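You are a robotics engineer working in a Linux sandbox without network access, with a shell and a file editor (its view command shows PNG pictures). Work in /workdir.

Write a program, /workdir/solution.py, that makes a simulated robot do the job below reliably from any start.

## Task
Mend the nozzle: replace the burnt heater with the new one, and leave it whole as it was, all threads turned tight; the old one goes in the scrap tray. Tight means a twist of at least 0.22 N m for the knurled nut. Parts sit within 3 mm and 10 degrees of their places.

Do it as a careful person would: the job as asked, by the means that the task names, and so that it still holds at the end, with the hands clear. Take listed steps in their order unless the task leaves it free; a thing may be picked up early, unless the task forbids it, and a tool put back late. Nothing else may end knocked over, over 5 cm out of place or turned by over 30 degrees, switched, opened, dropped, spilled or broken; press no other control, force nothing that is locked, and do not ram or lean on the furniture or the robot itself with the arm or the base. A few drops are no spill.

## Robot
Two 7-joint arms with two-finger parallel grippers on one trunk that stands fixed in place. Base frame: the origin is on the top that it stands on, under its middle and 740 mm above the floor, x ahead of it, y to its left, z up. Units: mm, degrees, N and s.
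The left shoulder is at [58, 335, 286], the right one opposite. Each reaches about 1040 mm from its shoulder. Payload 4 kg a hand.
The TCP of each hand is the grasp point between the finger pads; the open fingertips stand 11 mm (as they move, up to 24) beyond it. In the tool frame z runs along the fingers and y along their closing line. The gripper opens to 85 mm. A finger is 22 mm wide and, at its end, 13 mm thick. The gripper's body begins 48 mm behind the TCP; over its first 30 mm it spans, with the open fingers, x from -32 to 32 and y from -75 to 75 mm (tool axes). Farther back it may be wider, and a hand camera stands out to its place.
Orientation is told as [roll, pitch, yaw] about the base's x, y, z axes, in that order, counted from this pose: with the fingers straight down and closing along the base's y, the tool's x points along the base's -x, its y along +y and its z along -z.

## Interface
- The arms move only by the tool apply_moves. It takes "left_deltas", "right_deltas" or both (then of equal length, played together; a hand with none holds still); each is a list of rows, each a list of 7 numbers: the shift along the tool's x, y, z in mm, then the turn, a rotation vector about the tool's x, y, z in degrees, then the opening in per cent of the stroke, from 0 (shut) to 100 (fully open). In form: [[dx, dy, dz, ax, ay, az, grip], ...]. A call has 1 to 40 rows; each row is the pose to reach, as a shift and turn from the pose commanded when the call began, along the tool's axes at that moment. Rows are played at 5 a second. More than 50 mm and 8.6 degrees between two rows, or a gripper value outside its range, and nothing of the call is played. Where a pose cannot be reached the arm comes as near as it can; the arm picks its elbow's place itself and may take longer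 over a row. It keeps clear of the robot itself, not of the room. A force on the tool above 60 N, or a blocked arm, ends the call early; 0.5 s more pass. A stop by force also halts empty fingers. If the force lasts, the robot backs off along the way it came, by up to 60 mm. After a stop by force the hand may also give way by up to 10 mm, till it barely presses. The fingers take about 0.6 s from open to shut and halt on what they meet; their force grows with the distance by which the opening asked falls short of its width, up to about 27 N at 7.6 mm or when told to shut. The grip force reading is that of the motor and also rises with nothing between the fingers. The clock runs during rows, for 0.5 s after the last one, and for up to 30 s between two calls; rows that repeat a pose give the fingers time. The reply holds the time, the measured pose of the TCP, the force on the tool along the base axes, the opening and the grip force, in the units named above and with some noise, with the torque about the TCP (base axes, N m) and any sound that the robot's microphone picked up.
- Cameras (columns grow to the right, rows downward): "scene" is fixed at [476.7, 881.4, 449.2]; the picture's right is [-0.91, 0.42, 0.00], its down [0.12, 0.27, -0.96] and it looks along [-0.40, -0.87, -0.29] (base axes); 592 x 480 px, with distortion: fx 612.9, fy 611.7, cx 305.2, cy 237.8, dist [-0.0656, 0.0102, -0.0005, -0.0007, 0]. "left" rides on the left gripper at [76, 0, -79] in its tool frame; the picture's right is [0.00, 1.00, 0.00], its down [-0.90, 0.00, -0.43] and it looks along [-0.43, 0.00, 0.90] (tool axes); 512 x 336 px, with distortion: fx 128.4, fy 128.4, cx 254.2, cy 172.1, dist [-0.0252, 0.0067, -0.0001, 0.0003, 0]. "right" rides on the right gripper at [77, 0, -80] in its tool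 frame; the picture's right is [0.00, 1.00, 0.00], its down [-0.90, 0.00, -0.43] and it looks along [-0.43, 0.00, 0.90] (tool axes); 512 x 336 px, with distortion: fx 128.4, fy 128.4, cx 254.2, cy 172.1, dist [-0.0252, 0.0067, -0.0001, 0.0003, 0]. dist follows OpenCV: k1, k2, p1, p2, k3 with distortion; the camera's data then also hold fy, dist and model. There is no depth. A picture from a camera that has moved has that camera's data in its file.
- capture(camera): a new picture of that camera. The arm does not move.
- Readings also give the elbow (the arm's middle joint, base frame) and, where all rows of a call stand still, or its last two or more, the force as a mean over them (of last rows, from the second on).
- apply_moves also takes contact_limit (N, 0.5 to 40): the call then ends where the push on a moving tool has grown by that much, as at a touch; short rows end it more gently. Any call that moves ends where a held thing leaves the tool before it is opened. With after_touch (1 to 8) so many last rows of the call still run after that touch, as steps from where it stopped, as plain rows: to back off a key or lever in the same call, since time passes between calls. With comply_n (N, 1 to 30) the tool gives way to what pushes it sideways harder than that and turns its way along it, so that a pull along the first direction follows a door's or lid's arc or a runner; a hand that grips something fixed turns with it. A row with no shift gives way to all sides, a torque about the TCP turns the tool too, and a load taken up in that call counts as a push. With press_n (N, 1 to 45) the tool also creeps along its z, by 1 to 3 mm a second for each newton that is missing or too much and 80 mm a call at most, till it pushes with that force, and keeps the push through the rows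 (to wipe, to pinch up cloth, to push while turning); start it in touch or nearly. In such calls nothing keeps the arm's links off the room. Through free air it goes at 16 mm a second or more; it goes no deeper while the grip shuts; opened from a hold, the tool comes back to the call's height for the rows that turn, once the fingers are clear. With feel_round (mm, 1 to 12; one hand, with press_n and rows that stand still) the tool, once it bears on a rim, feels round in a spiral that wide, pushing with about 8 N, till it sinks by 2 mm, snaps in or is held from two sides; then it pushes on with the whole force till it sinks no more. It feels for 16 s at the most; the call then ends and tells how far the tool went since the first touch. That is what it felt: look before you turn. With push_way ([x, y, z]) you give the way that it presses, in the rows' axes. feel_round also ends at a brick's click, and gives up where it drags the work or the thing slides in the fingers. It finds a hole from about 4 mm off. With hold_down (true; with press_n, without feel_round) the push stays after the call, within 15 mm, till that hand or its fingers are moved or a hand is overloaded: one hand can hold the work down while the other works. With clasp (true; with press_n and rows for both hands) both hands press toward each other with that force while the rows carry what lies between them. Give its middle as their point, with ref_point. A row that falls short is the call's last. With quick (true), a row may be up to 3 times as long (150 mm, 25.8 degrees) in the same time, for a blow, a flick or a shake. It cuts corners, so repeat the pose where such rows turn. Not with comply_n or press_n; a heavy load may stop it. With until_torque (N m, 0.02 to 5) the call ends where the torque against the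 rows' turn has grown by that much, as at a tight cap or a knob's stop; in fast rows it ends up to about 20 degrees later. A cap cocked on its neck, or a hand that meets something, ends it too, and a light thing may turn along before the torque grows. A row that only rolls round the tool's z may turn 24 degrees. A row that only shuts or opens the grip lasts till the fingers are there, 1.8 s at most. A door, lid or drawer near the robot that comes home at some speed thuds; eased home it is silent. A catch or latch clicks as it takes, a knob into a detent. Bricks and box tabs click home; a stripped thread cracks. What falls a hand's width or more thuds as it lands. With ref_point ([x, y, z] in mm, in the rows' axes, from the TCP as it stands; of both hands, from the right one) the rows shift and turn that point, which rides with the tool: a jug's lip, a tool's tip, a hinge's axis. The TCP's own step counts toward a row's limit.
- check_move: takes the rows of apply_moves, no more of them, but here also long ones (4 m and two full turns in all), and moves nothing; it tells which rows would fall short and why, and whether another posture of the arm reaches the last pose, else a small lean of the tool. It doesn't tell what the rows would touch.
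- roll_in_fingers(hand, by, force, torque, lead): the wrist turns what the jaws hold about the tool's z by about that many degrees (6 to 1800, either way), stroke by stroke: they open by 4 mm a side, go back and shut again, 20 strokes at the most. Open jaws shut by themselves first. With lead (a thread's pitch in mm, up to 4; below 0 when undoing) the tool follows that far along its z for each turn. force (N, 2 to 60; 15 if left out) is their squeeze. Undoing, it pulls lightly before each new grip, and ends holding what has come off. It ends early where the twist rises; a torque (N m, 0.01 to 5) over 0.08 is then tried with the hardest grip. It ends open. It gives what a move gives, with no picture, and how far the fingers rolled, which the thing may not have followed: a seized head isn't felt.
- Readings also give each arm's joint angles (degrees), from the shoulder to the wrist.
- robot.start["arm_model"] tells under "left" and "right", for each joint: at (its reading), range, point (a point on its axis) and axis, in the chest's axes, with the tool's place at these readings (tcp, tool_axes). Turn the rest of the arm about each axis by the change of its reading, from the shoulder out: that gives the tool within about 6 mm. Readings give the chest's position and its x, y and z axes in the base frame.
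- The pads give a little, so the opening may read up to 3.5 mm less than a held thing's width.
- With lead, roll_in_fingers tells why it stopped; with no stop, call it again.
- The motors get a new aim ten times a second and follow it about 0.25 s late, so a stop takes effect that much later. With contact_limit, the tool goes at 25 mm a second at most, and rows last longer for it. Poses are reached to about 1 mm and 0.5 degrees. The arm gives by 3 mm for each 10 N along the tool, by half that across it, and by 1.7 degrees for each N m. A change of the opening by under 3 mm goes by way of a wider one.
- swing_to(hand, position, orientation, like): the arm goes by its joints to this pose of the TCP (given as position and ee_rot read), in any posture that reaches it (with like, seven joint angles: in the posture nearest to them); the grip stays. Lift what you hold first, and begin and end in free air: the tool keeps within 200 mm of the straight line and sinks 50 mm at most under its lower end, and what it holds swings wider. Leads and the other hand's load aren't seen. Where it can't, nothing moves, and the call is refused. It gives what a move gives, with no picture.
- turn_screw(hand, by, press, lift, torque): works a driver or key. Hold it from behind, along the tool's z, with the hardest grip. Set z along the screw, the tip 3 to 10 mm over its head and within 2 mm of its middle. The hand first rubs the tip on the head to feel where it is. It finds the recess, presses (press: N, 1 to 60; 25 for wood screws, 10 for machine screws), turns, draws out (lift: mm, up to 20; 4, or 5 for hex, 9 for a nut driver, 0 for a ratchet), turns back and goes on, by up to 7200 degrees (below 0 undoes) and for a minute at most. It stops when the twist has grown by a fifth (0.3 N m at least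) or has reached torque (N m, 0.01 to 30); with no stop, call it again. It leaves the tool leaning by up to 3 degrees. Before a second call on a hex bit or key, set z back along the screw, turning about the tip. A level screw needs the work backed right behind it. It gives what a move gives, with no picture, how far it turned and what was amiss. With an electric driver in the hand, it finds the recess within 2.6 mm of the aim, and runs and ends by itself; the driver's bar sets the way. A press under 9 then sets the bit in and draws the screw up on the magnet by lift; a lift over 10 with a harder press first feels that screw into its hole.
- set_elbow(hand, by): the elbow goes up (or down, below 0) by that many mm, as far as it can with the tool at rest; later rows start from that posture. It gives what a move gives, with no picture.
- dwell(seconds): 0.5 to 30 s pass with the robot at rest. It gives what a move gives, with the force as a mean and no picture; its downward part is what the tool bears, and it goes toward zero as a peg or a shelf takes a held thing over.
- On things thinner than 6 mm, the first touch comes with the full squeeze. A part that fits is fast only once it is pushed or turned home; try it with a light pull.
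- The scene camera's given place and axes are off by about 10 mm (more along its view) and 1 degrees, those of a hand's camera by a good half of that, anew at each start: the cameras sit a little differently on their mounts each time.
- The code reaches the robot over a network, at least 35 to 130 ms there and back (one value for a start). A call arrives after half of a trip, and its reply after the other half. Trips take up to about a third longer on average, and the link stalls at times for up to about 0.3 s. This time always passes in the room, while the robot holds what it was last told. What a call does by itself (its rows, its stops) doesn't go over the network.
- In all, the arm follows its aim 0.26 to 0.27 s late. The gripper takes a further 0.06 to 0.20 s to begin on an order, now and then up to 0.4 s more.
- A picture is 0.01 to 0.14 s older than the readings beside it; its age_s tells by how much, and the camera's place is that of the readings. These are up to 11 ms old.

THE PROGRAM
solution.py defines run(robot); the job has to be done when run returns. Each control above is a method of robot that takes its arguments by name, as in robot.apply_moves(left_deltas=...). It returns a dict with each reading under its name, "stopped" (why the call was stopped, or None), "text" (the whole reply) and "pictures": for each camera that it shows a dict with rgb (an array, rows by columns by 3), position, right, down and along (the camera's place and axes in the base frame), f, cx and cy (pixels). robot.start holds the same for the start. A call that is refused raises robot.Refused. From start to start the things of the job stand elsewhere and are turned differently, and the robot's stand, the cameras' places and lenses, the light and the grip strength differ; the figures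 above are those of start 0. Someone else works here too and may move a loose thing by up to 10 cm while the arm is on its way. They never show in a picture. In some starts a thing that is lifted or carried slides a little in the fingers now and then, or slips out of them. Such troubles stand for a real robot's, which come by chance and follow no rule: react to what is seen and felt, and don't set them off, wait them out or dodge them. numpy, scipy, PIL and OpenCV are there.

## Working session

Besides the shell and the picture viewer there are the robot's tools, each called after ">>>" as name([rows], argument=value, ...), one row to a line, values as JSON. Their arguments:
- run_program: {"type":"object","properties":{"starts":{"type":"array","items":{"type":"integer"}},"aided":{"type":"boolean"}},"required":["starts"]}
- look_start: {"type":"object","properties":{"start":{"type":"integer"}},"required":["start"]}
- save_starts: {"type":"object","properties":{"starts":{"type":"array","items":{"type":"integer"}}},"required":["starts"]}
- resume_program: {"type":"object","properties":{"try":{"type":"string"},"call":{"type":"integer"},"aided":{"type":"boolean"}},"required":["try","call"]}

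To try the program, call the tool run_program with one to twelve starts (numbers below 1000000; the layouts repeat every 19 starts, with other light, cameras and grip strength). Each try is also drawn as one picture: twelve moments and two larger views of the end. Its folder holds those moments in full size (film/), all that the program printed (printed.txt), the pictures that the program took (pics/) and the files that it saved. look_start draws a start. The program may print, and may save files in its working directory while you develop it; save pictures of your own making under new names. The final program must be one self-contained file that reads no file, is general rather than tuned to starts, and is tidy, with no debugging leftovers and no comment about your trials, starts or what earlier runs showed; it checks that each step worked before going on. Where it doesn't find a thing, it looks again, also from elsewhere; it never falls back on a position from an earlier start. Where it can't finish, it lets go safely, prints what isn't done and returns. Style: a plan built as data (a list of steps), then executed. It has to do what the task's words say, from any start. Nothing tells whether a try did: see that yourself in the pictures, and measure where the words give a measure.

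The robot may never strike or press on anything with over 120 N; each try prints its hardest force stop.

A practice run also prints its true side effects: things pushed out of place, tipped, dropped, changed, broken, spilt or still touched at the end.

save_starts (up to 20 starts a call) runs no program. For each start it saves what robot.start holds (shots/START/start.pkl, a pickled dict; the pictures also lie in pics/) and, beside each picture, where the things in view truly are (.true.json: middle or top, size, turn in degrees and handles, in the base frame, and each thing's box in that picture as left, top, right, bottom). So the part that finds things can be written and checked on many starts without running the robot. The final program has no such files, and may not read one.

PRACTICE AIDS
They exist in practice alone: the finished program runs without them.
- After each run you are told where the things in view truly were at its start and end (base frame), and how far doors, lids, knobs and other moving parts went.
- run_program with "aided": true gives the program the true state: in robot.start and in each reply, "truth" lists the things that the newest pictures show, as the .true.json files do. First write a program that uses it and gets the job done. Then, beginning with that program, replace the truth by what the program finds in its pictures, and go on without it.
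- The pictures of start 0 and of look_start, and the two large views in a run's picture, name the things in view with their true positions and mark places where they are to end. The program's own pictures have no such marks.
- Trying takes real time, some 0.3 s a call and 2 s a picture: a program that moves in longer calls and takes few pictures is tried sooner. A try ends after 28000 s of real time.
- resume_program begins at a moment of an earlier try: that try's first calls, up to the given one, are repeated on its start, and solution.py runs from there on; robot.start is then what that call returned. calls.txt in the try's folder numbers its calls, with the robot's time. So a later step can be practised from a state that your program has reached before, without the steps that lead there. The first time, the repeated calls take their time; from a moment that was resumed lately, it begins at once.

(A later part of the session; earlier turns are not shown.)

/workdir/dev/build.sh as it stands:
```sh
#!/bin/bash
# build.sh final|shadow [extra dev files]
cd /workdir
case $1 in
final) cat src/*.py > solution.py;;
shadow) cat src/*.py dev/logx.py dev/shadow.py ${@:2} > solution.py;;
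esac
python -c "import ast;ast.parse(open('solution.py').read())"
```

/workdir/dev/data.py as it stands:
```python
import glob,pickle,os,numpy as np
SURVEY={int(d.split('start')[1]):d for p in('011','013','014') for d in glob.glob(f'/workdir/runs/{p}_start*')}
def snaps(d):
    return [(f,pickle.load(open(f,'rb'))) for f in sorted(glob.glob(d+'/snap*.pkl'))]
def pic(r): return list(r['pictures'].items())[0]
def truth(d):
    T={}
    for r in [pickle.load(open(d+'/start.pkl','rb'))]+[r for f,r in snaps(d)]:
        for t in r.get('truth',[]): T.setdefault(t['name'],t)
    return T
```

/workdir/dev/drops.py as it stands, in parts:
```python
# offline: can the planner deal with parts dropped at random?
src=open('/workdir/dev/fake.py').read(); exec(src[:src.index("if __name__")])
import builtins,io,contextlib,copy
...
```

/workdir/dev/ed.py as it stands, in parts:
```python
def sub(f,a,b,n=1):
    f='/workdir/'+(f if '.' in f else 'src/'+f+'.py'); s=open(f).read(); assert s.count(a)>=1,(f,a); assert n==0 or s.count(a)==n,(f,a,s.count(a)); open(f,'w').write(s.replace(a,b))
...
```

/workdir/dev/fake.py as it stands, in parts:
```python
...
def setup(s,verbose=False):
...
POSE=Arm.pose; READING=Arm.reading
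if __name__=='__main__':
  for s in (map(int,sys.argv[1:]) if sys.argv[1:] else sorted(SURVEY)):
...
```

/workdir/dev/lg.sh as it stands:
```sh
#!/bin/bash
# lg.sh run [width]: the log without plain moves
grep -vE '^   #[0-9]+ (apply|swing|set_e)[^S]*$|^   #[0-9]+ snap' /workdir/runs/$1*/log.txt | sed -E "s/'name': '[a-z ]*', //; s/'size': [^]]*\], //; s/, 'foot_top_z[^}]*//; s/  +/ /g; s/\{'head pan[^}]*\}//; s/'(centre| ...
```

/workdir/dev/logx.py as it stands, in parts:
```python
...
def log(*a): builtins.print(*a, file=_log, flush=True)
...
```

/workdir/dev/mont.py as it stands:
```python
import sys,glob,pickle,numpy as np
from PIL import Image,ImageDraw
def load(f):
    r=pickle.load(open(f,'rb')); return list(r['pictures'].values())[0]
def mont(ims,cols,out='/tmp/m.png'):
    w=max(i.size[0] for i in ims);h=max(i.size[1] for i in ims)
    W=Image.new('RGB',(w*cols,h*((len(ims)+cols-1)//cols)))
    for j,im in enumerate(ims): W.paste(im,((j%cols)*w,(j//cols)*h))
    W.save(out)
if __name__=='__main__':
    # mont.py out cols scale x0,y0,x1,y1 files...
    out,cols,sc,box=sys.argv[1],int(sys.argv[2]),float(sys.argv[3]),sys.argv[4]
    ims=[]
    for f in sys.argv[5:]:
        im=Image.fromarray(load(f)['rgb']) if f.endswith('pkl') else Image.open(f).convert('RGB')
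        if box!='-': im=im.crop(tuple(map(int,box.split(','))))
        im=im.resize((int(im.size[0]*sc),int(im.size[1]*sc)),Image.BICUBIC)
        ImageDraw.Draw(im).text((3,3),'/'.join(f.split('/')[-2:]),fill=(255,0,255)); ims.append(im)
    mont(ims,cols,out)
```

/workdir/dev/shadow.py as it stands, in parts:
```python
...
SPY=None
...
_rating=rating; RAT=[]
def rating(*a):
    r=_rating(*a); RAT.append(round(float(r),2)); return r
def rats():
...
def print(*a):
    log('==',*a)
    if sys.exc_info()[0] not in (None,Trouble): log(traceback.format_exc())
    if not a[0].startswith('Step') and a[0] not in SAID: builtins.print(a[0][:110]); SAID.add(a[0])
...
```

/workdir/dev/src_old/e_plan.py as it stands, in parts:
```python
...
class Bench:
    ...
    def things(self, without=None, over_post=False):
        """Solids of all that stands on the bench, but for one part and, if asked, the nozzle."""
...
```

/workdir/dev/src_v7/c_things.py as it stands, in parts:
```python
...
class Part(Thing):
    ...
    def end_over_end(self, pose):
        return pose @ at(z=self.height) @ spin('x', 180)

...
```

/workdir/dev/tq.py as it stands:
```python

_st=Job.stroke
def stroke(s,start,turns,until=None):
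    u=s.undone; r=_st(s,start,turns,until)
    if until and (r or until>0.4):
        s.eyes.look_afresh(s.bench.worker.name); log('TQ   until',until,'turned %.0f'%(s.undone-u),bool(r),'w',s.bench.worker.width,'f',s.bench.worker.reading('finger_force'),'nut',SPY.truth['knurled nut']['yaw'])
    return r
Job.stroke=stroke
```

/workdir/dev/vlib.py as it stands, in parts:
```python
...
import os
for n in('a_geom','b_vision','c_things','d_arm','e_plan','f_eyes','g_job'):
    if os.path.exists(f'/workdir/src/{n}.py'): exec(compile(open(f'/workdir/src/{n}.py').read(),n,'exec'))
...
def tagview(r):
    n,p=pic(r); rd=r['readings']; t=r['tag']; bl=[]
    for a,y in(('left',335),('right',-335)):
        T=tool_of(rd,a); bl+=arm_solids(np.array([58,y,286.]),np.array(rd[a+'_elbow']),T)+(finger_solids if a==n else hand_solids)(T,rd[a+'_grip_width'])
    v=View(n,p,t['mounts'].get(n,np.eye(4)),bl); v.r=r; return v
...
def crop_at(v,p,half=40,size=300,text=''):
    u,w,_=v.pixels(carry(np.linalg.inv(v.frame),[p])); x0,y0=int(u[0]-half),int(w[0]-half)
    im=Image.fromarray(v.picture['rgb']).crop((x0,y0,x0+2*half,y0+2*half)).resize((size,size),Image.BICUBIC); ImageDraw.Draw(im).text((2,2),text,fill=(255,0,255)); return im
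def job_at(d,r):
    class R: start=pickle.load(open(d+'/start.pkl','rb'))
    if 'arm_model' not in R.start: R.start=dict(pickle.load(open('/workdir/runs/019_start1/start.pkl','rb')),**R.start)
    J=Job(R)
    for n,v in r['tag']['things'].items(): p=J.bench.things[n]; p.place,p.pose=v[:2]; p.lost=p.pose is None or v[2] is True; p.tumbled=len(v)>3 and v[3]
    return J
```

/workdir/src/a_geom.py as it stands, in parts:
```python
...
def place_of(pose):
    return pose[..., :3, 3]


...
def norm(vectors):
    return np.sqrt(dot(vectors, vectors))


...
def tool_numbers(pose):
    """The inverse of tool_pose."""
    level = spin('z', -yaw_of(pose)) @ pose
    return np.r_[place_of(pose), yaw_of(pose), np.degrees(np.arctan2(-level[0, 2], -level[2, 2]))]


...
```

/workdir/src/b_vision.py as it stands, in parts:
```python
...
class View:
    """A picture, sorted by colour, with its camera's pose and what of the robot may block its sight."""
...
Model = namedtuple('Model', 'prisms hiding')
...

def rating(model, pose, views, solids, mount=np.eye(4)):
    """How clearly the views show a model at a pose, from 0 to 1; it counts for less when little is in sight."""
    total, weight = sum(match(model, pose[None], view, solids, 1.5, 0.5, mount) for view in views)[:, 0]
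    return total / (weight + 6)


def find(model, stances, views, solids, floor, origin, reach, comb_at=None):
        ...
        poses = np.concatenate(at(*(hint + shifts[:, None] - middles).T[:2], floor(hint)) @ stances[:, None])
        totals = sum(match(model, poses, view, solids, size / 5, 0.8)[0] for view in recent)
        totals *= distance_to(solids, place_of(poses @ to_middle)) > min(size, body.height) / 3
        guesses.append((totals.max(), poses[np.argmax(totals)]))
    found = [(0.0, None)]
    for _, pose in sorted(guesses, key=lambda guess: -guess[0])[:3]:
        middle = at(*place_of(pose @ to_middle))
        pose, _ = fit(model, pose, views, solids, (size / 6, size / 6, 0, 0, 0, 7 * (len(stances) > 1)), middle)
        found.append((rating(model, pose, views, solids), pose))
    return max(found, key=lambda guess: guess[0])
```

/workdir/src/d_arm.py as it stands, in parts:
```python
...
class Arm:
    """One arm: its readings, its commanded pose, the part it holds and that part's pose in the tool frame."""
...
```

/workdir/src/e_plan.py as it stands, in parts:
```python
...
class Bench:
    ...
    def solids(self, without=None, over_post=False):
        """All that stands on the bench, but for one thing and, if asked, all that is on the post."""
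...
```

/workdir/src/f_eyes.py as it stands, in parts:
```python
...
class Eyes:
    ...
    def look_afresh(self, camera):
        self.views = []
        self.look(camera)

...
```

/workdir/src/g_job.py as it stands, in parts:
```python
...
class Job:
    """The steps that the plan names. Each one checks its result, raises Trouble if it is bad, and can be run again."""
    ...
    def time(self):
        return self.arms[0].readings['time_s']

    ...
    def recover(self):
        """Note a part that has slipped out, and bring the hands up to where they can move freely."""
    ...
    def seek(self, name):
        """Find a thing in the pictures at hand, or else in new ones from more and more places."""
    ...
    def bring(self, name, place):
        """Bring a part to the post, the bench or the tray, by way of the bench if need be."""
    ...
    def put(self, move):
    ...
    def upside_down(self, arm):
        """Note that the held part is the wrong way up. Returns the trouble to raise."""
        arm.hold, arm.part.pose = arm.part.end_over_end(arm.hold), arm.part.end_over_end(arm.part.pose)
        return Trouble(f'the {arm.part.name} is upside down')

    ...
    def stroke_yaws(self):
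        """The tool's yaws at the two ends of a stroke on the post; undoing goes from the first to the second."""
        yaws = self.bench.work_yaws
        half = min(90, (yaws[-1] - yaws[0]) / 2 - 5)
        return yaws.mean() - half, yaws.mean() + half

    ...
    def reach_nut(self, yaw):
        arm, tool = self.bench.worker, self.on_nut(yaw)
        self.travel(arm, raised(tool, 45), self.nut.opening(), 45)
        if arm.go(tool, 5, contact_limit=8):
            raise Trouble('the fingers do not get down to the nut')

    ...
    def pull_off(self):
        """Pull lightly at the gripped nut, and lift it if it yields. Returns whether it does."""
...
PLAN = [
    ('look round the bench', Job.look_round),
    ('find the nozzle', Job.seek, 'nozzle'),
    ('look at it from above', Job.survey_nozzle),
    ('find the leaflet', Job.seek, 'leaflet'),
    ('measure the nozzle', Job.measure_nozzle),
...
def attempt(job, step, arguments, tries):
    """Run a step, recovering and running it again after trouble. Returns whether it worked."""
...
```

```bash
cd /workdir && export OMP_NUM_THREADS=1 && cat > dev/flip.py <<'E'
src=open('/workdir/dev/fake.py').read(); exec(src[:src.index("if __name__")])
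import io,contextlib
for s in map(int,sys.argv[1:]):
    Arm.pose=POSE; J,r=setup(s); B=J.bench
    with contextlib.redirect_stdout(io.StringIO()):
        for title,step,*args in PLAN[1:14]: attempt(J,step,args,4)
        J.bring('nut','post'); J.reach_nut(J.stroke_yaws()[0]); J.undone=1470; J.pull_off(); J.upside_down(B.worker); J.recover()
    def locate(th,around,insist): th.lost=False; th.tumbled=False
    J.eyes.locate=locate; t=time.time(); moves=[]; put=Job.put
    def put2(m): moves.append('%s %s %.0f t%.0f>%.0f %s'%(m.arm.name[0],m.place,m.score,tool_numbers(m.arm.aim)[4],tool_numbers(m.goal@m.grip)[4],place_of(np.linalg.inv(B.post)@m.goal)[:2])); put(J,m)
    J.put=put2
    ok=attempt(J,Job.bring,('nut','post'),2)
    print(s,ok,'%.0fs'%(time.time()-t),' | '.join(moves),flush=True)
E
timeout 550 python dev/flip.py 0 1 2 6 7 8 11 12 13 16 18; cat /tmp/fp.txt
```

```text
0 True 33s r bench 27 t-0>-0 [ 72. 108.] | r bench 11 t-30>60 [  7. 119.] | r bench 7 t-30>-30 [ 65. 107.] | r bench 11 t60>-30 [ 60. 144.] | r post 14 t-0>-0 [0. 0.]
1 True 40s l bench 14 t-0>-0 [-36. 156.] | l bench 6 t45>-45 [  29. -120.] | l bench 6 t-15>-15 [   5. -116.] | l bench 9 t-45>45 [ -0. 156.] | l post 9 t-0>-0 [0. 0.]
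2 True 50s l bench 26 t-0>-0 [144. -84.] | l bench 6 t45>-45 [  30. -122.] | l bench 9 t30>30 [  42. -118.] | l bench 9 t-45>45 [-12. 156.] | l bench 4 t15>15 [   0. -120.] | l post 24 t-0>-0 [0. 0.]
6 True 40s r bench 24 t-0>-0 [  36. -120.] | r bench 11 t-30>60 [ 19. 120.] | r bench 7 t-15>-15 [  30. -117.] | r bench 9 t-45>45 [ 36. 144.] | r post 8 t-0>-0 [0. 0.]
7 True 38s r bench 27 t-0>-0 [-132.   60.] | r bench 11 t-30>60 [  7. 119.] | r bench 12 t-0>-0 [ 29. 121.] | r bench 13 t60>-30 [ 36. 120.] | r post 25 t-0>-0 [0. 0.]
8 True 58s r bench 29 t-0>-0 [-96.  84.] | r bench 12 t-30>60 [-113.    4.] | r bench 13 t-0>-0 [-104.  -41.] | r bench 14 t60>-30 [-108.    0.] | r post 24 t-0>-0 [0. 0.]
Trouble: there is no clear way on for the nut.
Trouble: there is no clear way on for the nut.
11 False 46s l bench 16 t-0>-0 [-36. 120.]
12 True 27s r bench 26 t-0>-0 [ 84. -96.] | r bench 3 t-30>60 [ 43. 108.] | r bench 2 t-15>-15 [ 77. -95.] | r bench 8 t-45>45 [96. 36.] | r post 20 t-0>-0 [0. 0.]
13 True 33s r bench 22 t-0>-0 [-108.  -36.] | l bench -11 t-30>60 [-162. -362.] | l bench 0 t-0>-0 [  21. -150.] | r bench 8 t-45>45 [ 36. 144.] | r post 3 t0>-0 [0. 0.]
16 True 28s r bench 29 t-0>-0 [96. 84.] | r bench 11 t-30>60 [103.  85.] | r bench 13 t-0>-0 [89. 83.] | r bench 13 t60>-30 [96. 84.] | r post 25 t-0>-0 [0. 0.]
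18 True 51s l bench 29 t-0>-0 [-36. 120.] | l bench 12 t-30>60 [ 43. 120.] | l bench 9 t-45>45 [ -60. -144.] | l bench 2 t30>30 [  0. 120.] | l post 25 t-0>-0 [0. 0.]
049_start233 ap000_left nut n 1 near 1 g 0.61 col 0.65 body 0.68 err 2 
049_start233 ap001_left nut n 2 near 2 g 0.65 col 0.62 body 0.54 err 1 
049_start233 ap006_left nut n 1 near 1 g 0.37 col 0.24 body 0.00 err 199 lying
049_start233 ap007_left nut n 2 near 2 g 0.34 col 0.22 body 0.00 err 138 lying
049_start233 p008_scene nut n 1 near 0 g 0.46 col 0.38 body 0.20 err 17 
049_start233 ap009_left nut n 2 near 1 g 0.38 col 0.32 body 0.18 err 1 
049_start233 ap010_left nut n 3 near 2 g 0.47 col 0.42 body 0.29 err 1 
049_start233 ap015_left nut n 1 near 1 g 0.36 col 0.25 body 0.00 err 121 lying
049_start233 ap016_left nut n 2 near 2 g 0.34 col 0.24 body 0.00 err 76 lying
049_start233 p017_scene nut n 1 near 0 g 0.48 col 0.40 body 0.21 err 14 
049_start233 ap018_left nut n 2 near 1 g 0.39 col 0.36 body 0.25 err 0 
049_start233 ap019_left nut n 3 near 2 g 0.47 col 0.45 body 0.35 err 0 
048_start233 ap000_left nut n 1 near 1 g 0.61 col 0.64 body 0.66 err 2 
048_start233 ap001_left nut n 2 near 2 g 0.65 col 0.62 body 0.53 err 1 
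048_start233 ap003_left nut n 1 near 1 g 0.62 col 0.61 body 0.50 err 0 
048_start233 ap004_left nut n 2 near 2 g 0.67 col 0.66 body 0.55 err 0 
/047_start15 ap025_left nut n 1 near 1 g 0.48 col 0.41 body 0.20 err 32 lying
/047_start15 ap031_left nut n 2 near 2 g 0.33 col 0.22 body 0.00 err 136 lying
/047_start15 ap033_left nut n 1 near 1 g 0.62 col 0.56 body 0.38 err 0 
/047_start15 p034_scene nut n 1 near 0 g 0.51 col 0.43 body 0.22 err 20 
/047_start15 ap035_left nut n 2 near 1 g 0.36 col 0.31 body 0.19 err 1 
/047_start15 ap036_left nut n 3 near 2 g 0.48 col 0.44 body 0.33 err 1 
047_start233 ap015_left nut n 1 near 1 g 0.58 col 0.62 body 0.65 err 0 lying
047_start233 ap016_left nut n 2 near 2 g 0.55 col 0.56 body 0.59 err 1 lying
047_start233 p017_scene nut n 1 near 0 g 0.38 col 0.31 body 0.12 err 169 lying
047_start233 ap018_left nut n 2 near 1 g 0.37 col 0.38 body 0.39 err 1 lying
047_start233 ap019_left nut n 3 near 1 g 0.40 col 0.39 body 0.38 err 1 lying
047_start233 p020_scene nut n 1 near 0 g 0.39 col 0.32 body 0.13 err 169 lying
047_start233 ap021_left nut n 2 near 1 g 0.38 col 0.38 body 0.38 err 1 lying
047_start233 ap022_left nut n 3 near 2 g 0.41 col 0.41 body 0.41 err 1 lying
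047_start233 p023_scene nut n 1 near 0 g 0.39 col 0.31 body 0.12 err 169 lying
047_start233 ap024_left nut n 2 near 1 g 0.37 col 0.38 body 0.40 err 1 lying
047_start233 ap025_left nut n 3 near 2 g 0.44 col 0.43 body 0.41 err 1 lying
045_start234 p022_right new heater n 1 near 1 g 0.34 col 0.26 body 0.14 err 13 lying
045_start234 p023_right new heater n 2 near 2 g 0.51 col 0.51 body 0.51 err 11 lying
045_start234 p024_right new heater n 3 near 3 g 0.27 col 0.20 body 0.14 err 10 
045_start234 ap027_left new heater n 1 near 1 g 0.40 col 0.29 body 0.08 err 9 
045_start234 p028_right new heater n 2 near 2 g 0.53 col 0.46 body 0.33 err 11 
045_start234 p033_right new heater n 1 near 1 g 0.54 col 0.48 body 0.33 err 11 
045_start234 p034_right new heater n 2 near 2 g 0.56 col 0.53 body 0.44 err 11 
045_start232 ap013_left nut n 1 near 1 g 0.54 col 0.52 body 0.41 err 1 
045_start232 ap014_left nut n 2 near 2 g 0.60 col 0.59 body 0.47 err 1 
038_start217 p021_right new heater n 1 near 1 g 0.30 col 0.24 body 0.12 err 255 
038_start217 p022_right new heater n 2 near 0 g 0.51 col 0.51 body 0.49 err 11 lying
038_start217 p023_right new heater n 3 near 1 g 0.52 col 0.53 body 0.53 err 11 lying
038_start217 p026_right new heater n 1 near 1 g 0.55 col 0.60 body 0.64 err 12 lying
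038_start217 p027_right new heater n 2 near 2 g 0.56 col 0.62 body 0.69 err 12 lying
038_start217 p030_right new heater n 1 near 1 g 0.68 col 0.69 body 0.64 err 12 
038_start217 p031_right new heater n 2 near 2 g 0.70 col 0.70 body 0.65 err 12 
029_start200 p025_right new heater n 1 near 1 g 0.54 col 0.56 body 0.47 err 13 
029_start200 p026_right new heater n 2 near 2 g 0.60 col 0.62 body 0.55 err 12 
029_start201 ap021_left new heater n 1 near 1 g 0.54 col 0.46 body 0.26 err 11 
029_start201 ap022_left new heater n 2 near 2 g 0.56 col 0.51 body 0.36 err 11 
029_start203 p013_right nut n 1 near 0 g 0.35 col 0.32 body 0.21 err 1 
029_start203 p014_right nut n 2 near 1 g 0.43 col 0.38 body 0.22 err 1 
029_start203 p015_right nut n 3 near 2 g 0.47 col 0.43 body 0.29 err 1 
029_start203 p028_right new heater n 2 near 2 g 0.57 col 0.57 body 0.52 err 12 
029_start204 ap026_left new heater n 1 near 1 g 0.60 col 0.61 body 0.55 err 12 
029_start204 ap027_left new heater n 2 near 2 g 0.63 col 0.64 body 0.57 err 13 
029_start207 ap032_left nut n 1 near 1 g 0.50 col 0.47 body 0.34 err 1 
029_start207 ap033_left nut n 2 near 2 g 0.58 col 0.55 body 0.44 err 1 
029_start207 ap035_left nut n 1 near 1 g 0.51 col 0.48 body 0.34 err 2 
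029_start207 ap036_left nut n 2 near 2 g 0.58 col 0.55 body 0.43 err 1 
029_start210 ap022_left new heater n 1 near 1 g 0.59 col 0.61 body 0.56 err 11 
029_start210 ap023_left new heater n 2 near 2 g 0.66 col 0.69 body 0.66 err 11 
029_start210 ap025_left new heater n 1 near 1 g 0.66 col 0.72 body 0.68 err 11 
029_start210 ap026_left new heater n 2 near 2 g 0.62 col 0.62 body 0.55 err 11 
029_start210 ap035_left ring n 1 near 1 g 0.59 col 0.60 body 0.55 err 1 
029_start210 ap036_left ring n 2 near 2 g 0.64 col 0.67 body 0.68 err 0 
042_start219 p021_right burnt heater n 1 near 1 g 0.59 col 0.58 body 0.54 err 12 lying
042_start219 p022_right burnt heater n 2 near 2 g 0.47 col 0.43 body 0.44 err 12 lying
042_start219 p023_right burnt heater n 3 near 3 g 0.49 col 0.45 body 0.47 err 11 lying
042_start219 p024_scene burnt heater n 1 near 0 g 0.45 col 0.40 body 0.39 err 33 lying
042_start219 p025_right burnt heater n 2 near 1 g 0.31 col 0.28 body 0.27 err 12 lying
042_start219 p026_right burnt heater n 3 near 2 g 0.34 col 0.28 body 0.25 err 12 lying
042_start219 p027_scene burnt heater n 1 near 0 g 0.45 col 0.41 body 0.40 err 33 lying
042_start219 p028_right burnt heater n 2 near 1 g 0.31 col 0.28 body 0.28 err 12 lying
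042_start219 p029_right burnt heater n 3 near 2 g 0.32 col 0.25 body 0.22 err 11 lying
```

```bash
cd /workdir && export OMP_NUM_THREADS=1 && pkill -f dev/fp.py; tail -n +79 /tmp/fp.txt; cat > dev/t.py <<'E'
exec(open('/workdir/dev/ed.py').read())
sub('b_vision','''def rating(model, pose, views, solids, mount=np.eye(4)):''','''def rating(model, pose, views, solids, mount=np.eye(4), by_colour=0.5):''')
sub('b_vision','''solids, 1.5, 0.5, mount) for view in views)''','''solids, 1.5, by_colour, mount) for view in views)''')
sub('b_vision','''        found.append((rating(model, pose, views, solids), pose))
''','''        if not body.colour or rating(Model([body], model.hiding), pose, views, solids, by_colour=1.0) > 0.1:
            found.append((rating(model, pose, views, solids), pose))
''')
E
python dev/t.py; sed -i 's/^def rating(\*a):/def rating(*a,**k):/; s/r=_rating(\*a);/r=_rating(*a,**k);/' dev/shadow.py
cat > dev/p8.py <<'E'

def flip(J):
    nut=J.nut; nut.lost=True; nut.tumbled=True; J.eyes.look_afresh('left'); J.seek('nut'); nut.pose=nut.end_over_end(nut.pose)
def check(J):
    arm=J.bench.worker; J.eyes.look_afresh(arm.name); log('NUT',SPY.truth['knurled nut'])
PLAN[8:]=[('flip',flip),('screw',Job.screw_on),('check',check),('w',Job.withdraw)]
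PATIENCE=800
E
bash dev/build.sh shadow dev/res.py dev/tq.py dev/p8.py
cat > dev/fp2.py <<'E'
exec(open('/workdir/dev/vlib.py').read())
import glob
for d in sorted(glob.glob('/workdir/runs/029*')+glob.glob('/workdir/runs/045*')+glob.glob('/workdir/runs/038*')):
    S=snaps(d)[:16]; line=d[-12:]
    for name in ('nozzle','leaflet','scrap tray','new heater'):
        k=next((i for i,(f,r) in enumerate(S) if r['tag']['things'][name][1] is not None),None)
        if k is None: line+=' | none'; continue
        J=job_at(d,S[k][1]); th=J.bench.things[name]; V=[tagview(r) for f,r in S[:k]][-14:]; sol=J.bench.solids(th)
        line+=' | %s %.2f %.2f'%(name[:4],rating(th.model,th.pose,V,sol),rating(Model(th.model.prisms[:1],th.model.hiding),th.pose,V,sol,by_colour=1.0))
    print(line,flush=True)
E
(python dev/fp2.py > /tmp/fp2.txt 2>&1 &)
```

```text
042_start219 p030_scene burnt heater n 1 near 0 g 0.45 col 0.41 body 0.40 err 33 lying
042_start219 p031_right burnt heater n 2 near 1 g 0.31 col 0.28 body 0.27 err 12 lying
```

>>> resume_program(try="047_start233", call=79, aided=true)

```text
start 233: the program ran to its end; ended at 1242 s after 330 calls; force stops 0; side effects: none; picture: runs/050_start233/film.png
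truly, at the start (base frame, mm): heater middle [317.0, -137.0, 25.0], turned 57.0 degrees; heat guard middle [170.0, -150.0, 80.0], turned -90.0 degrees; clamp ring middle [170.0, -150.0, 115.0], turned -90.0 degrees; knurled nut middle [170.0, -150.0, 126.0], turned -90.0 degrees; burnt heater middle [158.0, -150.0, 75.0], turned -90.0 degrees; scrap tray top [150.0, 130.0, 4.0], turned -93.0 degrees; leaflet middle [519.0, -203.0, 133.0], turned -83.0 degrees
truly, at the end (base frame, mm): heater middle [318.0, -137.0, 25.0], turned 57.0 degrees; heat guard middle [170.0, -150.0, 80.0], turned -92.0 degrees; clamp ring middle [171.0, -150.0, 115.0], turned -96.0 degrees; knurled nut middle [243.0, -42.0, 8.0], turned 36.0 degrees; burnt heater middle [158.0, -150.0, 75.0], turned -90.0 degrees; scrap tray top [150.0, 130.0, 4.0], turned -93.0 degrees
Trouble: the nut does not get to the post.
Trouble: the nut does not get tight.
Trouble: the nut is upside down.
Not done: screw; check; w.
```

```bash
cd /workdir; cat /tmp/fp2.txt; bash dev/lg.sh 050_start233 170 | grep -v -e '^ *[0-9]* *check ' -e 'touch' -e check_hold | sed -n '9,150p' | sed -E 's/ (moved|glimpse).*\[([0-9., ]*)\]$/ \2/'
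```

```text
029_start200 | nozz 0.43 0.43 | leaf 0.23 0.12 | scra 0.31 0.22 | new  0.42 0.31
029_start201 | nozz 0.42 0.41 | leaf 0.28 0.16 | scra 0.30 0.15 | new  0.40 0.23
029_start202 | nozz 0.44 0.38 | leaf 0.28 0.20 | scra 0.30 0.22 | new  0.38 0.25
029_start203 | nozz 0.36 0.38 | leaf 0.25 0.19 | scra 0.28 0.19 | new  0.38 0.27
029_start204 | nozz 0.50 0.49 | leaf 0.40 0.28 | scra 0.51 0.54 | new  0.47 0.32
029_start205 | nozz 0.43 0.43 | leaf 0.36 0.27 | scra 0.51 0.52 | new  0.47 0.28
029_start206 | nozz 0.37 0.49 | leaf 0.31 0.23 | scra 0.39 0.33 | new  0.43 0.29
029_start207 | nozz 0.45 0.43 | leaf 0.28 0.15 | scra 0.44 0.43 | new  0.44 0.29
029_start208 | nozz 0.48 0.47 | leaf 0.33 0.27 | scra 0.41 0.39 | new  0.41 0.26
029_start209 | nozz 0.43 0.40 | leaf 0.27 0.19 | scra 0.42 0.37 | new  0.46 0.33
029_start210 | nozz 0.46 0.45 | leaf 0.34 0.33 | scra 0.47 0.41 | new  0.51 0.33
029_start211 | nozz 0.41 0.32 | leaf 0.33 0.25 | scra 0.34 0.24 | new  0.48 0.33
038_start212 | nozz 0.43 0.37 | leaf 0.28 0.23 | scra 0.35 0.28 | new  0.29 0.13
038_start215 | nozz 0.51 0.52 | leaf 0.26 0.20 | scra 0.32 0.19 | new  0.37 0.20
038_start217 | nozz 0.54 0.60 | leaf 0.41 0.32 | scra 0.43 0.31 | new  0.50 0.35
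038_start227 | nozz 0.42 0.47 | leaf 0.30 0.28 | scra 0.30 0.22 | new  0.30 0.18
045_start230 | nozz 0.50 0.50 | leaf 0.29 0.17 | scra 0.38 0.36 | new  0.49 0.38
045_start231 | nozz 0.46 0.47 | leaf 0.33 0.26 | scra 0.40 0.37 | new  0.34 0.24
045_start232 | nozz 0.41 0.37 | leaf 0.33 0.26 | scra 0.32 0.16 | new  0.43 0.28
045_start233 | nozz 0.41 0.38 | leaf 0.25 0.16 | scra 0.28 0.16 | new  0.31 0.13
045_start234 | nozz 0.42 0.38 | leaf 0.31 0.25 | scra 0.38 0.28 | new  0.45 0.29
045_start236 | nozz 0.44 0.42 | leaf 0.30 0.20 | scra 0.38 0.29 | new  0.41 0.28
== Step 9: flip.
locate nut lost hand 0.68, 0.61, 0.67, 0.61, 0.67, 0.61
locate nut at [120. -10.3 0. ] err [ 0. 0.7 -0.5] yaw 34.1 tilt 0.0/0 bench 0.55, 0.66, 0.55, 0.66, 0.21, 0.39
== Step 10: screw.
next_move left bench score 25 put [ 275.3 -270.4 21.3 20. -15. ]
confirm True nut FALLEN mid=[120.8 -10.7 8.1] axis=[0, 0, -1] truth={[120, -11, 8], -144, 0} 0.65
lower nut above 0.6
locate nut lost bench 0.5, 0.62, 0.5, 0.62, 0.21, 0.42
locate nut FALLEN mid=[ 280.3 -268.4 8.1] axis=[-0, 0, -1] truth={[279, -269, 8], 74, 0} bench 0.51, 0.64, 0.51, 0.64, 0.23, 0.38
next_move left bench score 27 put [ 299.2 -222.3 21.3 -160. 15. ]
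confirm True nut FALLEN mid=[ 280.3 -268.9 8.1] axis=[-0, 0, -1] truth={[279, -269, 8], 74, 0} 0.59
lower nut above 0.5
locate nut lost bench 0.45, 0.62, 0.45, 0.62, 0.1
locate nut FALLEN mid=[ 303.3 -220.7 8.1] axis=[0, -0, -1] truth={[302, -221, 8], 100, 0} bench 0.53, 0.65, 0.53, 0.65, 0.22, 0.39
next_move left bench score 27 put [242.4 -41.2 21.8 100. -0. ]
confirm True nut FALLEN mid=[ 303.2 -221.1 8.1] axis=[0, -0, -1] truth={[302, -221, 8], 100, 0} 0.59
lower nut above 0.7
locate nut lost bench 0.52, 0.61, 0.52, 0.61, 0.15, 0.27
locate nut FALLEN mid=[243.4 -40. 8.1] axis=[-0, 0, -1] truth={[243, -40, 8], 85, 0} bench 0.44, 0.62, 0.45, 0.62, 0
next_move left bench score 27 put [ 230.3 -5.2 21.8 -110. -0. ]
confirm True nut FALLEN mid=[243.5 -40.6 8.1] axis=[-0, 0, -1] truth={[243, -40, 8], 85, 0} 0.62
lower nut above 0.8
locate nut lost bench 0.28, 0.55, 0.28, 0.55, 0.08
locate nut FALLEN mid=[231.1 -4.8 8.1] axis=[-0, 0, -1] truth={[231, -5, 8], -126, 0} bench 0.42, 0.61, 0.43, 0.61, 0.05
next_move left bench score 9 put [ 207.5 -316.9 33.4 40. -0. ]
next_move left bench score 9 put [ 183. -267.2 25.9 10. 60. ]
confirm True nut FALLEN mid=[231.1 -4.7 8.1] axis=[-0, 0, -1] truth={[231, -5, 8], -126, 0} 0.51
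lower nut above 2.0
locate nut lost bench 0.51, 0.54, 0.5, 0.54, 0.14, 0.34
locate nut FALLEN mid=[ 172.5 -268.5 18.5] axis=[-0.98, -0.18, -0] truth={[171, -269, 18], -80, 90} bench 0.48, 0.5, 0.48, 0.5, 0.18, 0.31
next_move left bench score 8 put [ 207.5 -316.9 33.4 40. -0. ]
confirm True nut FALLEN mid=[ 171.7 -268.8 18.5] axis=[-0.98, -0.19, -0] truth={[171, -269, 18], -80, 90} 0.44
lower nut above -0.0
locate nut lost bench 0.39, 0.46, 0.39, 0.46, 0.14, 0.3
locate nut FALLEN mid=[ 207.4 -316.3 18.5] axis=[0.77, 0.64, 0] truth={[208, -317, 18], 129, 90} bench 0.41, 0.47, 0.42, 0.47, 0.17, 0.3
next_move left post score 25 put [ 170.6 -149.3 149.8 100. -0. ]
next_move left bench score 14 put [ 248.1 -36.4 21. -140. -30. ]
confirm True nut FALLEN mid=[ 208.4 -317.1 18.5] axis=[0.76, 0.65, 0] truth={[208, -317, 18], 129, 90} 0.5
lower nut above 4.2
locate nut lost bench 0.49, 0.63, 0.49, 0.63, 0.34, 0.43
locate nut FALLEN mid=[242.8 -41.2 6.9] axis=[0, 0, 1] truth={[243, -41, 11], -5, 179} bench 0.45, 0.64, 0.45, 0.64, 0.17, 0.35
next_move left post score 25 put [ 170.6 -149.3 149.8 100. -0. ]
confirm True nut FALLEN mid=[243.2 -41.1 6.9] axis=[0, 0, 1] truth={[243, -41, 11], -5, 179} 0.62
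lower nut above 9.9
 #224 apply l t657/657 p[169.9 -149.3 143.7] r[0.0 0.1 100.1] T-0.02 w35.5 q[83 34 10 92 -7 55 9] STOP 3: it sank and bears again or is held from two sides {'the left too
lower nut above -6.0
== Trouble: the nut does not get to the post.
stroke undone 1290 False
stroke undone 1109 False
stroke undone 929 False
stroke undone 749 False
stroke undone 568 False
stroke undone 388 False
stroke undone 208 False
stroke undone 30 False
stroke undone -147 False
stroke undone -324 False
stroke undone -502 False
stroke undone -679 False
stroke undone -857 False
== Trouble: the nut does not get tight.
stroke undone 1290 False
stroke undone 1110 False
== Trouble: the nut is upside down.
move_from_hand left bench score 28 put [ 230.4 -293.4 24.1 20. -0. ]
lower nut above 1.3
locate nut lost bench 0.45, 0.62, 0.45, 0.62, 0.13, 0.4
locate nut FALLEN mid=[ 231.7 -293. 8.1] axis=[-0, 0, -1] truth={[231, -293, 8], -168, 179} bench glimpse=[ 231.7 -293. 8.1] [0.46, 0.63, 0.46, 0.63, -0]
next_move left bench score 27 put [ 230.3 -5.2 21.8 -120. -0. ]
confirm True nut FALLEN mid=[ 231.3 -293.6 8.1] axis=[-0, 0, -1] truth={[231, -293, 8], -168, 179} 0.58
lower nut above 0.3
locate nut lost bench 0.29, 0.56, 0.28, 0.56, 0.15, 0.39
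locate nut FALLEN mid=[231.2 -4.9 8.1] axis=[-0, 0, -1] truth={[230, -5, 8], 0, 180} bench 0.45, 0.62, 0.45, 0.62, 0.06
next_move left bench score 26 put [ 275.1 -269.8 21.3 10. -15. ]
confirm True nut FALLEN mid=[231.2 -5.1 8.1] axis=[-0, 0, -1] truth={[230, -5, 8], 0, 180} 0.62
lower nut above 0.8
locate nut lost bench 0.49, 0.62, 0.49, 0.62, 0.29, 0.42
locate nut FALLEN mid=[ 280.4 -268.5 8.1] axis=[-0, 0, -1] truth={[279, -269, 8], -142, 180} bench 0.5, 0.63, 0.5, 0.63, 0.23, 0.38
next_move left bench score 28 put [ 242.4 -41.2 21.8 -110. -0. ]
confirm True nut FALLEN mid=[ 279.7 -268.8 8.1] axis=[-0, 0, -1] truth={[279, -269, 8], -142, 180} 0.59
lower nut above 0.4
locate nut lost bench 0.23, 0.47, 0.23, 0.47, 0.05
locate nut FALLEN mid=[243.2 -40.2 8.1] axis=[-0, 0, -1] truth={[243, -41, 8], 39, 180} bench 0.37, 0.61, 0.37, 0.61, 0.16, 0.4
next_move left bench score 27 put [ 231. -293.2 21.8 40. -0. ]
confirm True nut FALLEN mid=[243.5 -40.1 8.1] axis=[-0, 0, -1] truth={[243, -41, 8], 39, 180} 0.57
lower nut above 0.6
locate nut lost bench 0.45, 0.6, 0.45, 0.6, 0.14, 0.31
locate nut FALLEN mid=[ 232.6 -292.2 8.1] axis=[-0, 0, -1] truth={[232, -292, 8], -175, 180} bench 0.48, 0.64, 0.48, 0.64, 0.04
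next_move left bench score 27 put [ 230.3 -5.2 21.8 -120. -0. ]
confirm True nut FALLEN mid=[ 232.6 -292.5 8.1] axis=[-0, 0, -1] truth={[232, -292, 8], -175, 180} 0.59
lower nut above 0.7
locate nut lost bench 0.34, 0.57, 0.34, 0.57, 0.15, 0.4
locate nut FALLEN mid=[231.6 -4.7 8.1] axis=[-0, 0, -1] truth={[231, -5, 8], -3, 180} bench 0.46, 0.62, 0.46, 0.62, 0.05
next_move left bench score 26 put [ 275.1 -269.8 21.3 10. -15. ]
confirm True nut FALLEN mid=[232. -4.7 8.1] axis=[0, 0, -1] truth={[231, -5, 8], -3, 180} 0.62
lower nut above 0.7
locate nut lost bench 0.5, 0.62, 0.5, 0.62, 0.3, 0.42
locate nut FALLEN mid=[ 280.3 -268.7 8.1] axis=[-0, 0, -1] truth={[280, -269, 8], -146, 180} bench 0.49, 0.63, 0.49, 0.63, 0.23, 0.38
next_move left bench score 28 put [ 242.4 -41.2 21.8 -110. -0. ]
confirm True nut FALLEN mid=[ 280.1 -269. 8.1] axis=[-0, 0, -1] truth={[280, -269, 8], -146, 180} 0.6
lower nut above 0.6
== Trouble: the nut does not get to the post.
== Not done: screw; check; w.
```

```bash
cd /workdir && export OMP_NUM_THREADS=1 && cat > dev/t.py <<'E'
exec(open('/workdir/dev/vlib.py').read())
import glob
ims=[]
def T(r):
    t=r['truth']; return {x['name']:x for x in t} if isinstance(t,list) else t
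cnt={}
for d in ['/workdir/runs/050_start233']+sorted(glob.glob('/workdir/runs/016*')+glob.glob('/workdir/runs/042*')+glob.glob('/workdir/runs/029_start210')):
    for f,r in snaps(d):
        n,p=pic(r)
        if n=='scene': continue
        for name in ('knurled nut','clamp ring'):
            t=T(r).get(name)
            if not t or 'centre' not in t or t['centre'][2]>12: continue
            v=View(n,p,(r.get('tag') or {}).get('mounts',{}).get(n,np.eye(4)),[])
            if norm(place_of(v.frame)-t['centre'])>200: continue
            key=(name,t['tilt']>90); cnt[key]=cnt.get(key,0)+1
            if cnt[key]<=4: ims.append((key,crop_at(v,t['centre'],28,280,'%s %d %s'%(name,t['tilt'],d[-12:]))))
print(cnt)
ims.sort(key=lambda x:x[0]); W=Image.new('RGB',(280*4,280*((len(ims)+3)//4)))
for i,(k,im) in enumerate(ims): W.paste(im,(280*(i%4),280*(i//4)))
W.save('/tmp/inv.png')
E
python dev/t.py; ls runs/016*/ | head -20
```

```text
{('knurled nut', False): 228, ('knurled nut', True): 13, ('clamp ring', False): 471}
calls.txt
film.png
log.txt
printed.txt
snap000_right.pkl
snap001_right.pkl
snap002_left.pkl
snap003_left.pkl
snap004_left.pkl
snap005_scene.pkl
snap006_left.pkl
snap007_left.pkl
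snap008_left.pkl
snap009_left.pkl
snap010_left.pkl
snap011_left.pkl
snap012_left.pkl
snap013_left.pkl
snap014_left.pkl
snap015_left.pkl
```

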